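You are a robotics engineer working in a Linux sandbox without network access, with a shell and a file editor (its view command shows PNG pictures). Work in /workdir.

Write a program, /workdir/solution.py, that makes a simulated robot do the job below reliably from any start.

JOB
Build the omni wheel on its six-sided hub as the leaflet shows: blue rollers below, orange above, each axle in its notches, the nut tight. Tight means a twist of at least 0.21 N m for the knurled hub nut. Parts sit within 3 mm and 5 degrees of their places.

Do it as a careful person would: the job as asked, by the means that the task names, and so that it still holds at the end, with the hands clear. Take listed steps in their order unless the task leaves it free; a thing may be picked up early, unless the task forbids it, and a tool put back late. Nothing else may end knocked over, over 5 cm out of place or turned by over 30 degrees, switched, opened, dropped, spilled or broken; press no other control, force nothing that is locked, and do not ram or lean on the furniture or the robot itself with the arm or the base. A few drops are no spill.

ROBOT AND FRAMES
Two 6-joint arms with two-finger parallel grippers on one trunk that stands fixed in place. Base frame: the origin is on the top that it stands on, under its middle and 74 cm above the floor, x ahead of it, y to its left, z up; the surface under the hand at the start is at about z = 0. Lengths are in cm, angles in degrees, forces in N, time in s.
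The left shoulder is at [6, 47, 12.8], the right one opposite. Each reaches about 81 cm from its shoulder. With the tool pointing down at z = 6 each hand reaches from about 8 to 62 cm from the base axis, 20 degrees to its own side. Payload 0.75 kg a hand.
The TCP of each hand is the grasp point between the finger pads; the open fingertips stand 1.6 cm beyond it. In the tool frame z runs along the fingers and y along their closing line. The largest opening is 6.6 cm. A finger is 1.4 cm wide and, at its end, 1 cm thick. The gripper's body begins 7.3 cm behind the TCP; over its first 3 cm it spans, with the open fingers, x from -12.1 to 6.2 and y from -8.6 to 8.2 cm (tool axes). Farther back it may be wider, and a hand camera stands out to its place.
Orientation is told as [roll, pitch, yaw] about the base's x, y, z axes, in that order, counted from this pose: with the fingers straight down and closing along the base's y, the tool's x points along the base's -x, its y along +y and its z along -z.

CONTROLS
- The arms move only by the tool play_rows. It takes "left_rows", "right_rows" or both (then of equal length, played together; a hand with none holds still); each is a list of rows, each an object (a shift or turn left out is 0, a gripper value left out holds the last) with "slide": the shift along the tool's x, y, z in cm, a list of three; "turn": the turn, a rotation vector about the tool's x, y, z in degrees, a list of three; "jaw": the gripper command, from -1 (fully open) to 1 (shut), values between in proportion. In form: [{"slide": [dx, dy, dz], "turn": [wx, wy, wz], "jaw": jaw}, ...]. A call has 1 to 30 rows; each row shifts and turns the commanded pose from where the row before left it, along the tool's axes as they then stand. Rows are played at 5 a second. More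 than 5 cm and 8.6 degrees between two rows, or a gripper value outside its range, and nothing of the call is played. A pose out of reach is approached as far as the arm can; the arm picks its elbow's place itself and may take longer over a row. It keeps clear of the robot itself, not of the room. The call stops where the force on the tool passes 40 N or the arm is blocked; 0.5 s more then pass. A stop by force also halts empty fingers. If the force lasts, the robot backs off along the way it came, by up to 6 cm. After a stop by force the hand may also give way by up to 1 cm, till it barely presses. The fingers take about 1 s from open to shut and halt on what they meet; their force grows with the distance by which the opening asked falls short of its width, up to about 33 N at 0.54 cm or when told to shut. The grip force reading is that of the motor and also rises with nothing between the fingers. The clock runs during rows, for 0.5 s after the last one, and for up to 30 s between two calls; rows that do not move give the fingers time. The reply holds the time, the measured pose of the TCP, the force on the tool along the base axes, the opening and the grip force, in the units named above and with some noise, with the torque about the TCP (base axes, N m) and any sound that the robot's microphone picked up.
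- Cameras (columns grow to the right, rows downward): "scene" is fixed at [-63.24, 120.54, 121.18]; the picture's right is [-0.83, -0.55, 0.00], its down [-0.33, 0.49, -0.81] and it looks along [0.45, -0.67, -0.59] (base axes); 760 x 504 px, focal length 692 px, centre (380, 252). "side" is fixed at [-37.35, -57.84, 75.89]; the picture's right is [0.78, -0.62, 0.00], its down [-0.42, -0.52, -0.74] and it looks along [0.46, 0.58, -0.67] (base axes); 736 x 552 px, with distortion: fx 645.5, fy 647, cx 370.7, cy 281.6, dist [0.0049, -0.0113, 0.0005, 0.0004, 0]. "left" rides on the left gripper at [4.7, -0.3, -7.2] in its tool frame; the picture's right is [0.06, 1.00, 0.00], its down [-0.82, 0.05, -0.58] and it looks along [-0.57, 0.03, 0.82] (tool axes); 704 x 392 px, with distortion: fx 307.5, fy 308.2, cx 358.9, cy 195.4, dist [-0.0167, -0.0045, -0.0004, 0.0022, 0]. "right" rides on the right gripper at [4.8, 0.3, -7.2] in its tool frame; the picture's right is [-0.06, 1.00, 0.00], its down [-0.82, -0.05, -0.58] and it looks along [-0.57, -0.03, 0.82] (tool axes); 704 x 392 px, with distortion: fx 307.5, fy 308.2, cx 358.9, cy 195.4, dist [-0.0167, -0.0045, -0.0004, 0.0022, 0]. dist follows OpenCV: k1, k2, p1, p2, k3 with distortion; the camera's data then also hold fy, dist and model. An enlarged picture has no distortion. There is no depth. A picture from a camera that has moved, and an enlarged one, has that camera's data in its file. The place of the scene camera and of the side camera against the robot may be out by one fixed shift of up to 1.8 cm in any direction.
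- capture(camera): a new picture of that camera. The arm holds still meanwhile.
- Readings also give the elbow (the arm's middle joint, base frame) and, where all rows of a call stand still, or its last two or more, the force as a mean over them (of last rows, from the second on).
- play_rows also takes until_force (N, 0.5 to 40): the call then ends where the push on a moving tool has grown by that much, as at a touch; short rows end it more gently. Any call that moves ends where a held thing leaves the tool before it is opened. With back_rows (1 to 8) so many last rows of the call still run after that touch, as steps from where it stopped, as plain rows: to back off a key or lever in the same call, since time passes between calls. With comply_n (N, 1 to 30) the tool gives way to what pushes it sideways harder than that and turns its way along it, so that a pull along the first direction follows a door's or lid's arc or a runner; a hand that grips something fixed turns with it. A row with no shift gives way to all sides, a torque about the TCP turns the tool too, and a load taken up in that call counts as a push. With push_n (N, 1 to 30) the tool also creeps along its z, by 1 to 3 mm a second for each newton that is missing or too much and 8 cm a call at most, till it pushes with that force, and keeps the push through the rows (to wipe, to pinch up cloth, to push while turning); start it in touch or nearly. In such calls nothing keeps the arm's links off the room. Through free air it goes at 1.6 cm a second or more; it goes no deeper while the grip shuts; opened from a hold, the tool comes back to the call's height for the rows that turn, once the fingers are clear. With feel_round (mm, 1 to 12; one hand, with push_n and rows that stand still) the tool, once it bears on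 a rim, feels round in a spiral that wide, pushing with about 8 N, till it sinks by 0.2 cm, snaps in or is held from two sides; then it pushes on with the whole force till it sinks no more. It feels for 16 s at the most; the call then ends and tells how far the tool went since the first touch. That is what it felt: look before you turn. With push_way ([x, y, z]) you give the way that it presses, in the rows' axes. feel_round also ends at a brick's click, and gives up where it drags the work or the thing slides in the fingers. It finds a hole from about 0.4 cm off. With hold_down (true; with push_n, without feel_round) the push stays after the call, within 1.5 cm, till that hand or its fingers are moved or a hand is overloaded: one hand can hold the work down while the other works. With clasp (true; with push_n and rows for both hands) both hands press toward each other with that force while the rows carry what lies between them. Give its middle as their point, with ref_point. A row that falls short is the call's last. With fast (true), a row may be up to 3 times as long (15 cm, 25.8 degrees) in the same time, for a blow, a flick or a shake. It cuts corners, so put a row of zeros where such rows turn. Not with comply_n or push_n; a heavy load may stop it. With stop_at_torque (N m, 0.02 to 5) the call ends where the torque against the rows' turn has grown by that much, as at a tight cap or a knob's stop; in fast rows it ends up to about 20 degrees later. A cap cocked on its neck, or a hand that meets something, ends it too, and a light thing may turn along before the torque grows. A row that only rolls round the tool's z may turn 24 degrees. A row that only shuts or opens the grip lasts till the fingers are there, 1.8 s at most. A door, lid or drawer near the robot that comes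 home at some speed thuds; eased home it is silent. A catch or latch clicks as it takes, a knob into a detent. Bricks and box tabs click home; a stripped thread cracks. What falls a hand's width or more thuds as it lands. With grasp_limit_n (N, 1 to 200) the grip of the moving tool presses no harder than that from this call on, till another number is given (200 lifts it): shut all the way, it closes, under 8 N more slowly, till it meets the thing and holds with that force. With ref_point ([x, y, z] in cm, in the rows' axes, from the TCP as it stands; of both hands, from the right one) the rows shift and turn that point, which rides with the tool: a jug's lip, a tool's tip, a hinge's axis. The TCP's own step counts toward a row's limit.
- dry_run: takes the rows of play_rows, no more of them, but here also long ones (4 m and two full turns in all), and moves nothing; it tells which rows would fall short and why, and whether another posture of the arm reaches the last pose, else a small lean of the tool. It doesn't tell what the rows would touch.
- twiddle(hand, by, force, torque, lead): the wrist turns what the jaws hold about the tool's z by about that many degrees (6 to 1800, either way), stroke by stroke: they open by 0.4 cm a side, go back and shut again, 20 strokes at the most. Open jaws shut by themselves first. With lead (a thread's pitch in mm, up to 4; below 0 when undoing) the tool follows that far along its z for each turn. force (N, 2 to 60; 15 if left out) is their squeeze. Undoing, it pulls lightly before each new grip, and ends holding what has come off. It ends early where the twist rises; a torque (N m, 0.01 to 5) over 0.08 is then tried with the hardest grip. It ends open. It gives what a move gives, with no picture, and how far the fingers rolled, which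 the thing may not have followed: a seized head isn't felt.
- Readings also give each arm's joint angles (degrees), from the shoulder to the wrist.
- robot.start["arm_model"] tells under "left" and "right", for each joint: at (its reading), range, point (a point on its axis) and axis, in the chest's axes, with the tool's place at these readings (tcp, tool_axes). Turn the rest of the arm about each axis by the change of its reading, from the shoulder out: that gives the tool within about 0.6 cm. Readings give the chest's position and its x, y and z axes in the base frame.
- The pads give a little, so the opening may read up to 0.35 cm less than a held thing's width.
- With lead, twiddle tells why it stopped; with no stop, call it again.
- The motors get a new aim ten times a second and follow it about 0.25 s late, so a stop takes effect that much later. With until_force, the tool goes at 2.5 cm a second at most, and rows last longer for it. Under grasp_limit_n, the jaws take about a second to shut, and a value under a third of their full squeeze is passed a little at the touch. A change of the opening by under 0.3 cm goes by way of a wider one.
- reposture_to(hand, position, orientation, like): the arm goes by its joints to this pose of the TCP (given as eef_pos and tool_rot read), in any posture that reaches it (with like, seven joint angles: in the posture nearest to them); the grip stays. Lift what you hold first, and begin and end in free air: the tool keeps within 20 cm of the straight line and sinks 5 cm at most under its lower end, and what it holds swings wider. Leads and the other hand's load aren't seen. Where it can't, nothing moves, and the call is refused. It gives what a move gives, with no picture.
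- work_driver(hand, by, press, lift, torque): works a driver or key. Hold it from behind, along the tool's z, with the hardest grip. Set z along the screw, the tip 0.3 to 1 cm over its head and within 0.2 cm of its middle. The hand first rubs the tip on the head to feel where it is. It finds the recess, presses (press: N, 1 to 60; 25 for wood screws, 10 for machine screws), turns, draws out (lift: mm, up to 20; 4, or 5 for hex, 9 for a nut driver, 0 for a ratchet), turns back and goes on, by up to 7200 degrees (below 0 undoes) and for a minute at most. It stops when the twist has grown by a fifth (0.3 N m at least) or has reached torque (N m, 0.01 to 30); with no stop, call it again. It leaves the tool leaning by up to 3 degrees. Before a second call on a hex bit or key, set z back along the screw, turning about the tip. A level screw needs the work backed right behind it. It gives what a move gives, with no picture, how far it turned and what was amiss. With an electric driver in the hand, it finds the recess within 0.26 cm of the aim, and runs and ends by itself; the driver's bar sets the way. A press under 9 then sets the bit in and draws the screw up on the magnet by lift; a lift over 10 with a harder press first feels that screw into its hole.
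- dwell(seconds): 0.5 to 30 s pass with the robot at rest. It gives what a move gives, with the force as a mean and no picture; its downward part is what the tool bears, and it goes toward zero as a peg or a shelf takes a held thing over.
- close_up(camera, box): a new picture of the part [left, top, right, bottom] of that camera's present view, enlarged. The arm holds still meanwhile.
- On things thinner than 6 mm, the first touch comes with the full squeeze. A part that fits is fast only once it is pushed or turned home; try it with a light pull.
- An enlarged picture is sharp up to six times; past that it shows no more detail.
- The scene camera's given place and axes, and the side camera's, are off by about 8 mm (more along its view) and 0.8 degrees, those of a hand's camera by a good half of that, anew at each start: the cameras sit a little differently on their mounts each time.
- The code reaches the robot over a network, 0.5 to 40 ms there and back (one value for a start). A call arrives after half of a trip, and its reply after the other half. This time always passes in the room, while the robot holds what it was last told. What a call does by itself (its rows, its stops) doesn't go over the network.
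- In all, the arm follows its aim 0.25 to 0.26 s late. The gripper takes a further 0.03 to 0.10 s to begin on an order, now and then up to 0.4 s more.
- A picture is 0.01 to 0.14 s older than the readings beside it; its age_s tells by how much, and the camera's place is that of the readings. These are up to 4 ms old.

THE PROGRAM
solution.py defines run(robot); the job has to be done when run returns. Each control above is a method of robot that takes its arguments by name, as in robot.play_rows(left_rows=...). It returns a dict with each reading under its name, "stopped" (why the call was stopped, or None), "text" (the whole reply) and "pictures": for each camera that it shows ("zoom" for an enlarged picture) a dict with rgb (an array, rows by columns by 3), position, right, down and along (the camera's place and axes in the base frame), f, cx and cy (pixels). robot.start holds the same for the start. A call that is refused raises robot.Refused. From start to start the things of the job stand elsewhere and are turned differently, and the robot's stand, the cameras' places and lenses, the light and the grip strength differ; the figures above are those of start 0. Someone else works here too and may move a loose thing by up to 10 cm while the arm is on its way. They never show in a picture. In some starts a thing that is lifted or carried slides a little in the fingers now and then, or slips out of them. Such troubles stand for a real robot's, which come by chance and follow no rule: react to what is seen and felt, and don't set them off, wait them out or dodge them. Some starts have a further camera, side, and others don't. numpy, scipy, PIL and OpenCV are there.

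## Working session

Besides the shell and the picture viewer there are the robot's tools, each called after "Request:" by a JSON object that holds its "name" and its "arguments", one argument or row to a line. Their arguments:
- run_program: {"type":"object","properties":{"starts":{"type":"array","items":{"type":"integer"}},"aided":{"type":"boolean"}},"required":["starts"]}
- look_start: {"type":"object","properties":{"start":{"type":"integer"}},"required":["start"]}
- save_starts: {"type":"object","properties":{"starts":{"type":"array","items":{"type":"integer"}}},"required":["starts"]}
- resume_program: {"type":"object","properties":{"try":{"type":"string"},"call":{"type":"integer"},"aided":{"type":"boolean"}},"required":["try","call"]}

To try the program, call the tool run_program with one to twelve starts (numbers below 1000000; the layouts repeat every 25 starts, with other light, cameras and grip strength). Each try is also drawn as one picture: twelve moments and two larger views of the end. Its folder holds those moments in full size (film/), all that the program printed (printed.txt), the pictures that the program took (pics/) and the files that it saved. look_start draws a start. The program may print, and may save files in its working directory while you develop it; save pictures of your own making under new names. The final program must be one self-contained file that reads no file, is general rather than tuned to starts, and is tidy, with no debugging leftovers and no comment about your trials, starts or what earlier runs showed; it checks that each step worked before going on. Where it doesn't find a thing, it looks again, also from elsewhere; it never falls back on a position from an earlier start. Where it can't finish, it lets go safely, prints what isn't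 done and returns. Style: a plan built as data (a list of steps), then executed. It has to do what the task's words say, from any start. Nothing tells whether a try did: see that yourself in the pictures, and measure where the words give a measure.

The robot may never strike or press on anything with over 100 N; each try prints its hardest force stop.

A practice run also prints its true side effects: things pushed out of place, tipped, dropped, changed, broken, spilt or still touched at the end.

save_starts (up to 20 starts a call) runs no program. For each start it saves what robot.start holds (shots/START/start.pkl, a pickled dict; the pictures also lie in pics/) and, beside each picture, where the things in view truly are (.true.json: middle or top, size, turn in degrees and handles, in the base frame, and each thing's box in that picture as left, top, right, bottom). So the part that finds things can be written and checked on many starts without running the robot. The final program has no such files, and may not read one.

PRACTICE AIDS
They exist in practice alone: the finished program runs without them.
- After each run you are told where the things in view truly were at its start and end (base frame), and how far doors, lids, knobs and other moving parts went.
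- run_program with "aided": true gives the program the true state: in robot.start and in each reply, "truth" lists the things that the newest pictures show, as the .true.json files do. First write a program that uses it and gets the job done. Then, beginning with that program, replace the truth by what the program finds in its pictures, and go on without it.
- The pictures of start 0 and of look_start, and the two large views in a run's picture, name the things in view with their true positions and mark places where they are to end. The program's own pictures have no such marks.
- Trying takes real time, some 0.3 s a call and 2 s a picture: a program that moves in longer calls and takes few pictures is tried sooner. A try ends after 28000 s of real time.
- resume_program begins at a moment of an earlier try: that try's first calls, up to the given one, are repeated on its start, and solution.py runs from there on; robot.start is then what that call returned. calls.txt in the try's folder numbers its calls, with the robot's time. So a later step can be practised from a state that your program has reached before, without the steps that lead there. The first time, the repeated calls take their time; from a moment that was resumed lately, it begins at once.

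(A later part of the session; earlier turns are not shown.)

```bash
        seat = flat(z=wheel.height)
        turns = sorted((flat(yaw=60 * k) for k in range(6)),
                       key=lambda turned: unnatural(hand, self.aim(hand, part, wheel.at @ turned)))
        _, turned = self.carry_over(hand, [(seat, turned) for turned in turns], G['TOP'] + 1.0 - wheel.height)
        for _ in range(4):
            self.see_both(hand)
            entry = self.aim(hand, part, wheel.at @ flat(z=G['NECKZ'] + 0.35) @ turned)
            hand.land(entry, 1.5, 0.12, 0.25)
            hand.move(self.aim(hand, part, wheel.at @ raised(seat, 0.08) @ turned), last_pace=0.6)
            self.see_both(hand)
            if self.offset(seat)[2] < 0.35:
                break
            hand.move(raised(entry, 1.5))
        else:
            raise Trouble('the %s does not go down the post' % kind.name)
        self.let_go(hand, part, G['TOP'] + 3.5 - hand.at[2, 3])
        self.check_seat(hand, seat, [0.2, 0.2, 0.18, 2, 2, 5])

    def put_roller(self, side, kind):
        """Lay a roller's axle into a pair of free notches."""
        hand, wheel = self.hands[side], self.wheel
        self.take_turn(hand)
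        part = self.pick(hand, kind)
        options = [(seat, pose(axes=turn([ROLLER_LEAN, 0, 0]) @ turn([0, 0, flip])))
                   for seat in wheel.free_notches() for flip in (0, 180)]
        options.sort(key=lambda option: unnatural(hand, self.aim(hand, part, wheel.at @ option[0] @ option[1])))
        seat, turned = self.carry_over(hand, options, 3.0)
        self.see_both(hand)
        for _ in range(5):
            hand.move(self.aim(hand, part, wheel.at @ raised(seat, 1.6) @ turned))
            hand.move(self.aim(hand, part, wheel.at @ raised(seat, 0.15) @ turned), last_pace=0.6)
            self.see_both(hand)
            if np.all(np.abs(self.offset(seat) - [0, 0, 0.1, 0, 0, 0]) < [0.13, 0.13, 0.25, 90, 5, 4]):
                break
        else:
            raise Trouble('the %s does not go into its notches' % kind.name)
        self.let_go(hand, part, 6.0)
        self.check_seat(hand, seat, [0.2, 0.15, 0.17, 90, 5, 4])
EOF
python - <<'EOF'
s=open('/workdir/src/g_job.py').read()
s=s.replace("ROLLER_LEAN = 6.0\n","ROLLER_LEAN = 6.0\n# lean about the axle and pitch about the closing line with which a roller may be taken\nROLLER_TILTS = list(itertools.product((0, 8, -8, 14, -14), (0, 9, -9, 15, -15, 21, -21)))\n")
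open('/workdir/src/g_job.py','w').write(s)
s=open('/workdir/src/d_arm.py').read()
s=s.replace("        self.mount = inverse(self.reading)","        self.calibrated, self.width = False, 0.0\n        self.mount = inverse(self.reading)")
open('/workdir/src/d_arm.py','w').write(s)
EOF
cat > dev/hooks.py <<'EOF'


# ================= dev hooks
import pickle,time,traceback,os,glob
from PIL import Image
np.set_printoptions(precision=2,suppress=True,linewidth=190)
class D: n=0;calls=0;log=None;truth={};view=None;im=None;clock=0;robot=None
def say(*a):
    if D.log is None: D.log=open('log.txt','w')
    print('[%d c%d t%.0f]'%(D.n,D.calls,D.clock),*a,file=D.log,flush=True)
class Spy:
    def __init__(s,r): s.r=r;s.start=r.start;s.Refused=r.Refused;s.keep(r.start)
    def keep(s,r):
        D.clock=r.get('clock',D.clock)
        if r.get('truth'): D.truth=r['truth']
    def __getattr__(s,n):
        def f(**k):
            D.calls+=1;r=getattr(s.r,n)(**k);s.keep(r)
            if r.get('stopped') or (n!='dry_run' and 'short' in r['text']): say('!!',n,r['stopped'],r['text'][:300])
            if 'sound' in r['text'] or 'hear' in r['text']: say('sound',[l for l in r['text'].split('\n') if 'sound' in l or 'hear' in l])
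            return r
        return f
def flush():
    if D.im is not None: Image.fromarray(D.im).save('p%03d.jpg'%D.n,quality=85);D.im=None
def wrapm(cls,name):
    def deco(f):
        old=getattr(cls,name);setattr(cls,name,lambda *a,**k:f(old,*a,**k))
    return deco
@wrapm(Sight,'picture')
def _(old,s,hand,*a,**k):
    flush();v=old(s,hand,*a,**k);D.n+=1;D.im=(255*(v.rgb/255.)**.75).astype(np.uint8);D.view=v;return v
@wrapm(Belief,'correct')
def _(old,s,e,fit):
    say('   fit %.2f n%d inn'%(fit.score,fit.count),gap(fit.at,e[0]),'sd',np.sqrt(np.diag(e[2]))[[0,1,2,5]]);old(s,e,fit)
    rows=getattr(fit,'rows',None)
    if rows is not None:
        for p in D.view.pixels(carry(fit.at,rows[::2,:3])): cv2.circle(D.im,tuple(np.round(p).astype(int)),0,(255,0,255),-1)
_fs=fit_shape
def fit_shape(view,shape,guess,prior,reach=.3,others=(),anchor=None):
    f=_fs(view,shape,guess,prior,reach,others,anchor)
    if f.count: f.rows=LAST[0]
    return f
LAST=[None];_ve=visible_edges
def visible_edges(*a):
    LAST[0]=_ve(*a);return LAST[0]
@wrapm(Sight,'fit')
def _(old,s,view,thing,*a,**k):
    f=old(s,view,thing,*a,**k);D.scores=getattr(D,'scores',[])+[round(f.score,2)];return f
for _n in ('track','recognise','inspect','survey','grasp','see_both','check_seat','measure_fingers','measure_easel'):
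    def mk(n):
        @wrapm(Builder,n)
        def _(old,s,hand,*a,**k):
            D.scores=[];t=time.process_time();r=old(s,hand,*a,**k)
            th=[x for x in a if isinstance(x,Thing)]
            if n in('track','recognise'): say('  ',n,'wheel' if th[0] is s.wheel else th[0].kind.name,r if n=='track' else '',np.array(D.scores),'%.1fs'%(time.process_time()-t))
            if n=='inspect': say(n,th[0].kind.name,r,th[0].at[:3,3],'%.1f'%yaw_of(th[0].at))
            if n=='survey': say(n,{k.name:[at[:2,3].round(1).tolist() for at in v] for k,v in s.sightings.items()})
            if n=='grasp': say(n,th[0].kind.name,'w',hand.opening,'in hand',th[0].at[:3,3])
            if n=='see_both': say(n,'in hand',s.part.at[:3,3],'w',hand.opening,'wheel',s.wheel.at[:3,3],'%.1f'%yaw_of(s.wheel.at))
            if n=='measure_easel': say(n,r and s.easel[:2,3],r and yaw_of(s.easel))
            return r
    mk(_n)
@wrapm(Builder,'offset')
def _(old,s,seat):
    r=old(s,seat);say('OFFSET',r);return r
@wrapm(Hand,'move')
def _(old,h,*t,**k):
    old(h,*t,**k);say(' move',h.side[0],t[-1][:3,3].round(1),'yaw %.0f'%wrap(yaw_of(t[-1])-180),'miss',gap(h.at,t[-1])[:3])
def truth_line():
    hub=[t for t in D.truth if 'sided' in t['name']]
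    if hub:
        c=np.array(hub[0]['centre']);say('TRUTH hub',c,hub[0]['yaw'],hub[0]['tilt'],[(t['name'][:3],'r%.1f'%np.hypot(*(t['centre']-c)[:2]),t['centre'][2],t['yaw'],t['tilt']) for t in D.truth if t is not hub[0] and np.hypot(*(t['centre']-c)[:2])<7])
def snapshot(b,k):
    r=b.robot;b.robot=None
    for h in b.hands: h.robot=None
    kinds={v:n for n,v in globals().items() if isinstance(v,Kind)}
    st=dict(cov=b.covariance,easel=b.easel,sight={kinds[k]:v for k,v in b.sightings.items()},hands=[{n:getattr(h,n) for n in ('errors','command','aligned','joints_at_look','calibrated','width','mount')}|dict(g=h.lag.gains,s=h.lag.spreads) for h in b.hands],wheel=b.wheel and (b.wheel.at,[(kinds[k],a) for k,a in b.wheel.members]),start={k:v for k,v in r.start.items()},calls=D.calls,step=k)
    pickle.dump(st,open('state%02d.pkl'%k,'wb'));b.robot=r
    for h in b.hands: h.robot=r
def restore(robot,f):
    st=pickle.load(open(f,'rb'));now=robot.start;robot.start=st['start'];b=Builder(robot);b.covariance=st['cov'];b.easel=st['easel'];b.sightings={globals()[k]:v for k,v in st['sight'].items()};D.calls=st['calls']
    r=robot.dwell(seconds=.5)
    for h,d in zip(b.hands,st['hands']):
        h.lag.gains,h.lag.spreads=d.pop('g'),d.pop('s');h.__dict__.update(d);h.read(r)
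    if st['wheel']:
        b.wheel=Wheel(st['wheel'][0],b.WHEEL);b.things[b.WHEEL.start]=b.wheel
        for k,a in st['wheel'][1][1:]: b.wheel.add(globals()[k],a)
    return b,st['step']
EOF
cat > dev/e9.py <<'EOF'
def run(robot):
    robot=Spy(robot);b=Builder(robot)
    plan=[('get_ready',0,[LOWER,BLUE,NUT]),('get_ready',1,[MIDDLE,STAR,ORANGE]),('stand_hub',0),('put_plate',0,LOWER)]+[('put_roller',0,BLUE)]*6+[('put_plate',1,MIDDLE)]+[('put_roller',1,ORANGE)]*6+[('put_plate',1,STAR)]
    try:
        for k,(n,*a) in enumerate(plan):
            snapshot(b,k);say('STEP',k,n);getattr(b,n)(*a);truth_line()
        snapshot(b,k+1)
    except Exception: say(traceback.format_exc());print(k,traceback.format_exc()[-600:])
    flush()
    for h in b.hands: say(h.errors,'\n',h.lag.gains.T)
EOF
cat src/*.py dev/hooks.py dev/e9.py > solution.py; python -c "import solution"
```

```text
(no output)
```

Request:
{"name": "run_program", "arguments": {
  "starts": [3],
  "aided": true
}}

```text
start 3: the program ran to its end; ended at 79 s after 72 calls; force stops 1, the hardest at 40 N; side effects: none; picture: runs/013_start3/film.png
truly, at the start (base frame, cm): six-sided hub middle [17.4, -1.0, 3.5], turned -77.0 degrees; lower carrier middle [18.2, 21.8, 1.2], turned -83.0 degrees; middle carrier middle [16.5, -14.5, 1.6], turned -82.0 degrees; star cover middle [18.3, -27.0, 0.8], turned -82.0 degrees; blue roller middle [3.1, 32.8, 1.5], turned -83.0 degrees; blue roller middle [4.0, 25.9, 1.5], turned -83.0 degrees; blue roller middle [4.9, 18.9, 1.5], turned -83.0 degrees; blue roller middle [7.9, 33.4, 1.5], turned -83.0 degrees; blue roller middle [8.8, 26.5, 1.5], turned -83.0 degrees; blue roller middle [9.7, 19.5, 1.5], turned -83.0 degrees; orange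 roller middle [3.0, -15.8, 1.5], turned -82.0 degrees; orange roller middle [4.0, -22.7, 1.5], turned -82.0 degrees; orange roller middle [5.0, -29.6, 1.5], turned -82.0 degrees; orange roller middle [7.7, -15.1, 1.5], turned -82.0 degrees; orange roller middle [8.7, -22.0, 1.5], turned -82.0 degrees; orange roller middle [9.7, -29.0, 1.5], turned -82.0 degrees
truly, at the end (base frame, cm): six-sided hub middle [17.4, -1.0, 3.5], turned -77.0 degrees; lower carrier middle [18.2, 22.0, 1.2], turned -83.0 degrees; middle carrier middle [16.5, -14.5, 1.6], turned -82.0 degrees; star cover middle [18.3, -27.0, 0.8], turned -82.0 degrees; blue roller middle [3.1, 32.8, 1.5], turned -83.0 degrees; blue roller middle [4.0, 25.9, 1.5], turned -83.0 degrees; blue roller middle [4.9, 18.9, 1.5], turned -83.0 degrees; blue roller middle [7.9, 33.4, 1.5], turned -83.0 degrees; blue roller middle [8.8, 26.5, 1.5], turned -83.0 degrees; blue roller middle [9.7, 19.5, 1.5], turned -83.0 degrees; orange roller middle [3.0, -15.8, 1.5], turned -82.0 degrees; orange roller middle [4.0, -22.7, 1.5], turned -82.0 degrees; orange roller middle [5.0, -29.6, 1.5], turned -82.0 degrees; orange roller middle [7.7, -15.1, 1.5], turned -82.0 degrees; orange roller middle [8.7, -22.0, 1.5], turned -82.0 degrees; orange roller middle [9.7, -29.0, 1.5], turned -82.0 degrees
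3                      ~^^^^^^^^^^^^
  File "solution.py", line 1443, in _
    old(h,*t,**k);say(' move',h.side[0],t[-1][:3,3].round(1),'yaw %.0f'%wrap(yaw_of(t[-1])-180),'miss',gap(h.at,t[-1])[:3])
    ~~~^^^^^^^^^^
  File "solution.py", line 659, in move
    self.play(rows)
    ~~~~~~~~~^^^^^^
  File "solution.py", line 650, in play
    raise Trouble('the arm was stopped: %s' % reply['stopped'])
<run_path>.Trouble: the arm was stopped: stopped in row 5 (left hand): the force on the tool passed its limit at 40 N (the readings are from after the stop); the commanded pose is now the measured one
```

```bash
cd /workdir; ls; wc -l src/*.py dev/*.py; cat runs/013_start3/log.txt | tail -80; ls runs/013_start3
```

```text
dev
mont.py
pics
runs
shots
solution.py
src
start0
tri.py
v
    70 src/a_geom.py
   208 src/b_shapes.py
   185 src/c_fit.py
   221 src/d_arm.py
   144 src/e_world.py
   177 src/f_sight.py
   370 src/g_job.py
    40 dev/base.py
    22 dev/e1.py
    32 dev/e2.py
    37 dev/e3.py
    31 dev/e4.py
    17 dev/e5.py
    35 dev/e6.py
    50 dev/e7.py
    24 dev/e8.py
    10 dev/e9.py
    88 dev/hooks.py
    21 dev/kin.py
    16 dev/rect.py
     9 dev/t1.py
    76 dev/t10.py
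    16 dev/t2.py
    29 dev/t3.py
    16 dev/t4.py
    17 dev/t5.py
    49 dev/t6.py
    19 dev/t7.py
    11 dev/t8.py
    10 dev/t9.py
    24 dev/vt.py
  2074 total
[14 c52 t57]  move l [16.8  1.8 11.4] yaw -90 miss [-0.1   0.03 -0.51]
[15 c53 t57]    recognise wheel  [0.89 0.89 0.89] 0.2s
[15 c53 t57]    fit 0.89 n415 inn [-0.   -0.06  0.09  0.04  0.06  0.04] sd [2.15 1.68 1.21 6.72]
[15 c53 t57] inspect hub True [17.07 -1.19 -0.01] -18.8
[15 c55 t59]  move l [18.8  1.3 12.4] yaw -125 miss [0.02 0.03 0.06]
[16 c56 t59]    fit 0.88 n418 inn [-0.09 -0.04  0.01  0.02 -0.05  0.09] sd [0.05 0.05 0.05 0.5 ]
[16 c56 t59]    track wheel True [0.88] 0.1s
[16 c56 t59] TRUTH hub [17.4 -1.   3.5] -77.0 0 []
[16 c56 t59] STEP 3 put_plate
[16 c58 t61]  move l [17.1  1.9 11.4] yaw -90 miss [ 0.11 -0.08 -0.29]
[17 c59 t61]    recognise wheel  [0.9  0.89 0.89] 0.1s
[17 c59 t61]    fit 0.89 n414 inn [-0.    0.01 -0.01 -0.06  0.02  0.09] sd [2.13 1.65 1.18 6.67]
[17 c59 t61] inspect hub True [17.06 -1.08  0.  ] -18.3
[17 c61 t64]  move l [17.8 24.8  7.2] yaw -90 miss [-0.18  0.15  0.12]
[18 c62 t64]    recognise lower carrier  [0.83] 0.1s
[18 c62 t64]    fit 0.83 n770 inn [ 0.   -0.04  0.05 -0.02 -0.01 -0.01] sd [2.04 1.65 1.18 6.64]
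[18 c62 t64] inspect lower carrier True [17.72 21.88  0.41] 36.0
[18 c64 t68]  move l [17.7 21.9  3.1] yaw -114 miss [0.07 0.   0.14]
[19 c65 t68]    fit 0.77 n520 inn [ 0.15  0.02 -0.16  0.01  0.03 -0.03] sd [0.09 0.06 0.06 0.23]
[19 c65 t68]    track lower carrier True [0.77] 0.1s
[19 c66 t70]  move l [18.  21.5  1.1] yaw -112 miss [ 0.01 -0.15  1.04]
[19 c67 t71]  move l [18.  21.5  2.6] yaw -112 miss [-0.09  0.08 -0.13]
[19 c68 t72]  move l [18.  21.5  1.1] yaw -112 miss [ 0.13 -0.25  1.06]
[19 c69 t74]  move l [18.  21.5  2.6] yaw -112 miss [0.02 0.01 0.07]
[19 c70 t75]  move l [18.  21.5  1.1] yaw -112 miss [ 0.06 -0.2   1.03]
[19 c71 t77]  move l [18.  21.5  2.6] yaw -112 miss [-0.01  0.2  -0.01]
[19 c72 t79] !! play_rows stopped in row 5 (left hand): the force on the tool passed its limit at 40 N (the readings are from after the stop); the commanded pose is now the measured one clock: 78.9
left_eef_pos: [18.15, 20.56, 3.56]
left_tool_rot: [1.6, -1.5, -109.9]
left_wrist_force: [0.0, -0.1, 4.7]
left_moment: [0.01, 0.25, -0.07]
left_gripper_width: 4.73
left_gripper_force: 1.2
left_joint angles: [65.4, -1.0, 0.0, 131.3, -0.1, 47.6, -44.4]
left_elbow: [8.24, 41.9, 42.92]
right_
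[19 c72 t79] Traceback (most recent call last):
  File "solution.py", line 1469, in run
    snapshot(b,k);say('STEP',k,n);getattr(b,n)(*a);truth_line()
                                  ~~~~~~~~~~~~^^^^
  File "solution.py", line 1337, in put_plate
    part = self.pick(hand, kind)
  File "solution.py", line 1220, in pick
    self.grasp(hand, self.part)
    ~~~~~~~~~~^^^^^^^^^^^^^^^^^
  File "solution.py", line 1402, in <lambda>
    old=getattr(cls,name);setattr(cls,name,lambda *a,**k:f(old,*a,**k))
                                                         ~^^^^^^^^^^^^
  File "solution.py", line 1428, in _
    D.scores=[];t=time.process_time();r=old(s,hand,*a,**k)
                                        ~~~^^^^^^^^^^^^^^^
  File "solution.py", line 1206, in grasp
    if not hand.land(thing.at @ grip, 1.5, 0.2, 0.2):
           ~~~~~~~~~^^^^^^^^^^^^^^^^^^^^^^^^^^^^^^^^
  File "solution.py", line 668, in land
    self.move(target)
    ~~~~~~~~~^^^^^^^^
  File "solution.py", line 1402, in <lambda>
    old=getattr(cls,name);setattr(cls,name,lambda *a,**k:f(old,*a,**k))
                                                         ~^^^^^^^^^^^^
  File "solution.py", line 1443, in _
    old(h,*t,**k);say(' move',h.side[0],t[-1][:3,3].round(1),'yaw %.0f'%wrap(yaw_of(t[-1])-180),'miss',gap(h.at,t[-1])[:3])
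    ~~~^^^^^^^^^^
  File "solution.py", line 659, in move
    self.play(rows)
    ~~~~~~~~~^^^^^^
  File "solution.py", line 650, in play
    raise Trouble('the arm was stopped: %s' % reply['stopped'])
<run_path>.Trouble: the arm was stopped: stopped in row 5 (left hand): the force on the tool passed its limit at 40 N (the readings are from after the stop); the commanded pose is now the measured one

[19 c72 t79] [-0.26 -0.06 -0.77 -0.33  2.34 -2.14  0.3   0.72  0.02 -0.21 -0.05 -0.15  0.26  0.44 -0.19 -0.44 -0.46] 
 [[ 0.05  0.57  0.27 -0.06 -0.33  0.1 ]
 [ 1.    1.54  1.27  1.02  1.04  1.  ]
 [ 0.22  0.38  0.34  0.08  0.2   0.3 ]
 [ 0.    0.49  0.21  0.   -0.   -0.  ]]
[19 c72 t79] [-0.21 -0.24 -0.3   1.09 -0.43 -3.   -0.14 -0.1   0.08  0.06 -0.01  0.26 -0.11 -0.11 -0.01 -0.72  0.28] 
 [[-0.16  0.07  0.02  0.   -0.12 -0.22]
 [ 1.    1.26  1.1   1.02  1.08  1.  ]
 [ 0.36  0.17  0.22  0.1   0.06  0.3 ]
 [ 0.    0.33  0.2   0.    0.   -0.  ]]
calls.txt
film
film.png
log.txt
p001.jpg
p002.jpg
p003.jpg
p004.jpg
p005.jpg
p006.jpg
p007.jpg
p008.jpg
p009.jpg
p010.jpg
p011.jpg
p012.jpg
p013.jpg
p014.jpg
p015.jpg
p016.jpg
p017.jpg
p018.jpg
p019.jpg
pics
printed.txt
solution.py
state00.pkl
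state01.pkl
state02.pkl
state03.pkl
```

```bash
cd /workdir; cat src/a_geom.py src/b_shapes.py
```

```text
import copy
import itertools

import cv2
import numpy as np
from scipy.spatial.transform import Rotation

cv2.setNumThreads(1)
UP = np.array([0.0, 0.0, 1.0])


# ---------------------------------------------------------------- poses

def unit(v):
    return v / np.maximum(np.linalg.norm(v, axis=-1, keepdims=True), 1e-12)


def turn(vector):
    """Rotation matrix of a rotation vector in degrees."""
    return cv2.Rodrigues(np.radians(vector))[0]


def turn_of(matrix):
    return np.degrees(Rotation.from_matrix(matrix).as_rotvec())


def pose(place=(0, 0, 0), axes=None):
    out = np.eye(4)
    out[:3, 3] = place
    if axes is not None:
        out[:3, :3] = axes
    return out


def flat(x=0.0, y=0.0, z=0.0, yaw=0.0):
    return pose((x, y, z), turn([0, 0, yaw]))


def inverse(a):
    return pose(-a[:3, :3].T @ a[:3, 3], a[:3, :3].T)


def carry(a, points):
    return np.asarray(points) @ a[:3, :3].T + a[:3, 3]


def nudged(a, step):
    """The pose shifted by step[:3] and turned about its own origin by step[3:], in the outer axes."""
    return pose(a[:3, 3] + step[:3], turn(step[3:]) @ a[:3, :3])


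def gap(a, b):
    """The step that takes pose b to pose a."""
    return np.r_[a[:3, 3] - b[:3, 3], turn_of(a[:3, :3] @ b[:3, :3].T)]


def yaw_of(a):
    return np.degrees(np.arctan2(a[1, 0], a[0, 0]))


def tilt_of(a):
    return np.degrees(np.arccos(np.clip(a[2, 2], -1, 1)))


def wrap(angle, period=360.0):
    return (angle + period / 2) % period - period / 2


def raised(a, height):
    return pose((0, 0, height)) @ a


# ---------------------------------------------------------------- shapes of the parts

def line_samples(a, b, normal, spacing=0.16):
    """Rows of [point, tangent, outward direction] along a straight edge."""
    a, b = np.array(a, float), np.array(b, float)
    count = max(1, int(round(np.linalg.norm(b - a) / spacing)))
    points = a + np.outer((np.arange(count) + 0.5) / count, b - a)
    return np.hstack([points, np.tile(np.r_[unit(b - a), unit(np.array(normal, float))], (count, 1))])


def moved_samples(a, rows):
    return np.hstack([carry(a, rows[:, :3]), rows[:, 3:6] @ a[:3, :3].T, rows[:, 6:] @ a[:3, :3].T])


class Prism:
    """Closed outlines (solid on their left) drawn up from z0 to z1."""
    CELL, HALF = 0.02, 5.3

    def __init__(self, outlines, z0, z1, top=True, foot=True, upright=True):
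        self.z0, self.z1 = z0, z1
        side = int(2 * self.HALF / self.CELL)
        self.mask = np.zeros((side, side), np.uint8)
        cv2.fillPoly(self.mask, [np.round(((o + self.HALF) / self.CELL - 0.5) * 8).astype(np.int32)
                                 for o in outlines], 1, shift=3)
        rows = []
        for outline in outlines:
            for before, a, b in zip(np.roll(outline, 1, 0), outline, np.roll(outline, -1, 0)):
                out, out_before = (unit(np.array([d[1], -d[0], 0])) for d in (b - a, a - before))
                if top:
                    rows.append(line_samples([*a, z1], [*b, z1], out + UP))
                if foot:
                    rows.append(line_samples([*a, z0], [*b, z0], out + 0.1 * UP, 0.3))
                if upright and out @ out_before < 0.8:
                    rows.append(line_samples([*a, z0], [*a, z1], out + out_before, 0.25))
        self.rows = np.vstack(rows)

    def edges(self, eye):
        return self.rows

    def holds(self, points):
        inside = (points[:, 2] > self.z0) & (points[:, 2] < self.z1)
        cells = np.clip(((points[inside, :2] + self.HALF) / self.CELL).astype(int), 0, len(self.mask) - 1)
        inside[inside] = self.mask[cells[:, 1], cells[:, 0]] > 0
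        return inside


class Lathe:
    """A profile of (z, radius) turned about z; the rings listed show as edges."""

    def __init__(self, profile, rings, bore=0.0, spacing=0.12):
        self.z, self.r = np.array(profile, float).T
        self.bore, self.spacing = bore, spacing
        rows = [np.zeros((0, 9))]
        for z, r, outward, upward in rings:
            angle = np.linspace(0, 2 * np.pi, max(12, int(2 * np.pi * r / spacing)), endpoint=False)
            radial = np.c_[np.cos(angle), np.sin(angle), 0 * angle]
            rows.append(np.hstack([r * radial + z * UP, np.cross(UP, radial), unit(outward * radial + upward * UP)]))
        self.rows = np.vstack(rows)

    def edges(self, eye):
        rows = [self.rows]
        for z0, z1, r0, r1 in zip(self.z, self.z[1:], self.r, self.r[1:]):
            slope = (r1 - r0) / (z1 - z0)
            cosine = (r0 + slope * (eye[2] - z0)) / max(np.hypot(eye[0], eye[1]), 1e-6)
            if abs(cosine) < 1 and z1 - z0 > self.spacing:
                for angle in np.arctan2(eye[1], eye[0]) + np.arccos(cosine) * np.array([-1, 1]):
                    radial = np.array([np.cos(angle), np.sin(angle), 0])
                    rows.append(line_samples(r0 * radial + z0 * UP, r1 * radial + z1 * UP,
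                                             radial - slope * UP, self.spacing))
        return np.vstack(rows)

    def holds(self, points):
        radius = np.hypot(points[:, 0], points[:, 1])
        return (radius < np.interp(points[:, 2], self.z, self.r, left=0, right=0)) & (radius >= self.bore)


class Wire:
    """Bare edges that hide nothing."""

    def __init__(self, rows):
        self.rows = np.vstack(rows)

    def edges(self, eye):
        return self.rows

    def holds(self, points):
        return np.zeros(len(points), bool)


class Group:
    """Shapes at their poses in one frame."""

    def __init__(self, members):
        self.members = [(shape, at, inverse(at)) for shape, at in members]

    def edges(self, eye):
        return np.vstack([moved_samples(at, shape.edges(carry(back, eye))) for shape, at, back in self.members])

    def holds(self, points):
        return np.any([shape.holds(carry(back, points)) for shape, at, back in self.members], axis=0)


def six_times(points):
    return np.vstack([np.array(points) @ turn([0, 0, 60 * k])[:2, :2].T for k in range(6)])


def hexagon(apothem, yaw=0.0):
    """Hexagon with a flat toward the given direction."""
    angle = np.radians(yaw + 30 + 60 * np.arange(6))
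    return apothem / np.cos(np.pi / 6) * np.c_[np.cos(angle), np.sin(angle)]


G = dict(RIM=5.0, BOSS=1.6, BOSSV=0.54, KNEE=2.9, WALL=1.35, ORBIT=4.1, NOTCH=0.23, NOTCHV=1.97, DEPTH=0.5,
         HOLE=0.86, THICK=1.6, THIN=0.82, FLANGE=2.9, SEAT=0.8, POST=0.82, POSTZ=5.1, NECK=0.565, NECKZ=5.5,
         STUD=0.4, TOP=6.9, RR=1.1, RE=0.98, RH=1.21, RC=0.1, RB=0.4, RF=0.865, AX=0.2, AXH=1.85,
         NUT=1.62, FLUTE=1.53, NUTH=1.4, BORE=0.44)


def star_outline(notched):
    """Outline of a six-armed plate with a roller pocket toward +x."""
    g = G
    side = [(g['BOSS'], g['BOSSV']), (g['KNEE'], g['WALL'])]
    if notched:
        side += [(g['ORBIT'] - g['NOTCH'], g['WALL']), (g['ORBIT'] - g['NOTCH'], g['NOTCHV']),
                 (g['ORBIT'] + g['NOTCH'], g['NOTCHV']), (g['ORBIT'] + g['NOTCH'], g['WALL'])]
    corner = np.arcsin(g['WALL'] / g['RIM'])
    arc = [(g['RIM'] * np.cos(a), g['RIM'] * np.sin(a)) for a in np.linspace(corner, np.pi / 3 - corner, 6)]
    other = (np.array(side) * [1, -1])[::-1] @ turn([0, 0, 60])[:2, :2].T
    return six_times(np.vstack([side, arc, other]))


def plate(z0, z1, yaw, notched):
    """A six-armed plate whose pockets stand at yaw from the flats of its hole."""
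    hole = hexagon(G['HOLE'], -yaw)[::-1]
    if not notched:
        return [(Prism([star_outline(False), hole], z0, z1), flat(yaw=yaw))]
    floor = z1 - G['DEPTH']
    return [(Prism([star_outline(False), hole], z0, floor, top=False), flat(yaw=yaw)),
            (Prism([star_outline(True), hole], floor, z1, foot=False), flat(yaw=yaw))]


def hub_shape():
    g = G
    flange = Lathe([(0, g['FLANGE']), (g['SEAT'], g['FLANGE'])],
                   [(g['SEAT'] - 0.04, g['FLANGE'] - 0.03, 1, 1), (0.05, g['FLANGE'], 1, 0)])
    post = Prism([hexagon(g['POST'])], g['SEAT'], g['POSTZ'])
    low, high = hexagon(g['POST']), hexagon(g['NECK'])
    lead = Wire([line_samples([*a, g['POSTZ']], [*b, g['NECKZ']], [*a, 1], 0.1) for a, b in zip(low, high)]
                + [line_samples([*a, g['NECKZ']], [*b, g['NECKZ']], UP, 0.1) for a, b in zip(high, np.roll(high, 1, 0))])
    cone = Lathe([(g['POSTZ'], g['POST'] - 0.02), (g['NECKZ'], g['NECK'] - 0.02)], [], spacing=9)
    stud = Lathe([(g['NECKZ'], g['STUD']), (g['TOP'] - 0.1, g['STUD']), (g['TOP'], g['STUD'] - 0.1)],
                 [(g['TOP'], g['STUD'] - 0.1, 1, 2)])
    return Group([(shape, pose()) for shape in (flange, post, lead, cone, stud)])


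def roller_shape(spacing=0.08):
    """A barrel on its axle, along x."""
    g = G
    shoulder = g['RH'] - g['RC']
    half = [(g['RB'], g['RR']), (shoulder, g['RE']), (g['RH'], g['RF'])]
    barrel = Lathe([(-z, r) for z, r in half[::-1]] + half,
                   [(s * g['RH'], g['RF'], 1, 2 * s) for s in (-1, 1)]
                   + [(s * shoulder, g['RE'], 1, 0.5 * s) for s in (-1, 1)], spacing=spacing)
    axle = Lathe([(-g['AXH'] + 0.1, g['AX']), (g['AXH'] - 0.1, g['AX'])], [], spacing=spacing)
    along_x = pose(axes=turn([0, 90, 0]))
    return Group([(barrel, along_x), (axle, along_x)])


def nut_shape():
    g = G
    angle = np.radians(np.arange(0, 360, 20)[:, None] + [-2.5, 2.5, 7.5, 12.5]).ravel()
    rim = np.tile([g['NUT'], g['NUT'], g['FLUTE'], g['FLUTE']], 18)[:, None] * np.c_[np.cos(angle), np.sin(angle)]
    bore = g['BORE'] * np.c_[np.cos(angle), np.sin(angle)][::-2]
    return Prism([rim, bore], 0, g['NUTH'], foot=False, upright=False)


def finger_edges(opening):
    """The fingers' outlines as their own camera sees them."""
    rows = []
    for side in (-1, 1):
        near, far = np.array([[0.505, side * opening / 2, 0], [-0.505, side * opening / 2, 0]])
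        back = near + [0, side * 0.15, 0]
        rows += [line_samples(near, far, UP, 0.05),
                 line_samples(back, back + 2.5 * np.array([0.207, side * 0.436, -1]), UP, 0.08),
                 line_samples(far, far + 2.5 * np.array([-0.329, side * 0.089, -1]), UP, 0.08)]
    return Wire(rows)


def finger_bodies(opening):
    """Convex bodies that cover the fingers in their own camera's picture."""
    corners = np.array([[0.51, 0, 0], [0.51, 0.15, 0], [-0.51, 0, 0], [1.65, 2.45, -5.3], [1.9, 12, -5.3],
                        [-3.15, 0.7, -8], [-3.15, 12, -8]]) + [0, opening / 2, 0]
    return [corners, corners * [1, -1, 1]]


def build_shapes():
    g = G
    return {
        'hub': hub_shape(),
        'lower carrier': Group(plate(0, g['THICK'], 0, True)),
        'middle carrier': Group(plate(0, g['THIN'], 0, False) + plate(g['THIN'], g['THIN'] + g['THICK'], 30, True)),
        'star cover': Group(plate(0, g['THIN'], 30, False)),
        'roller': roller_shape(),
        'seated roller': roller_shape(0.2),
        'nut': nut_shape(),
    }
```

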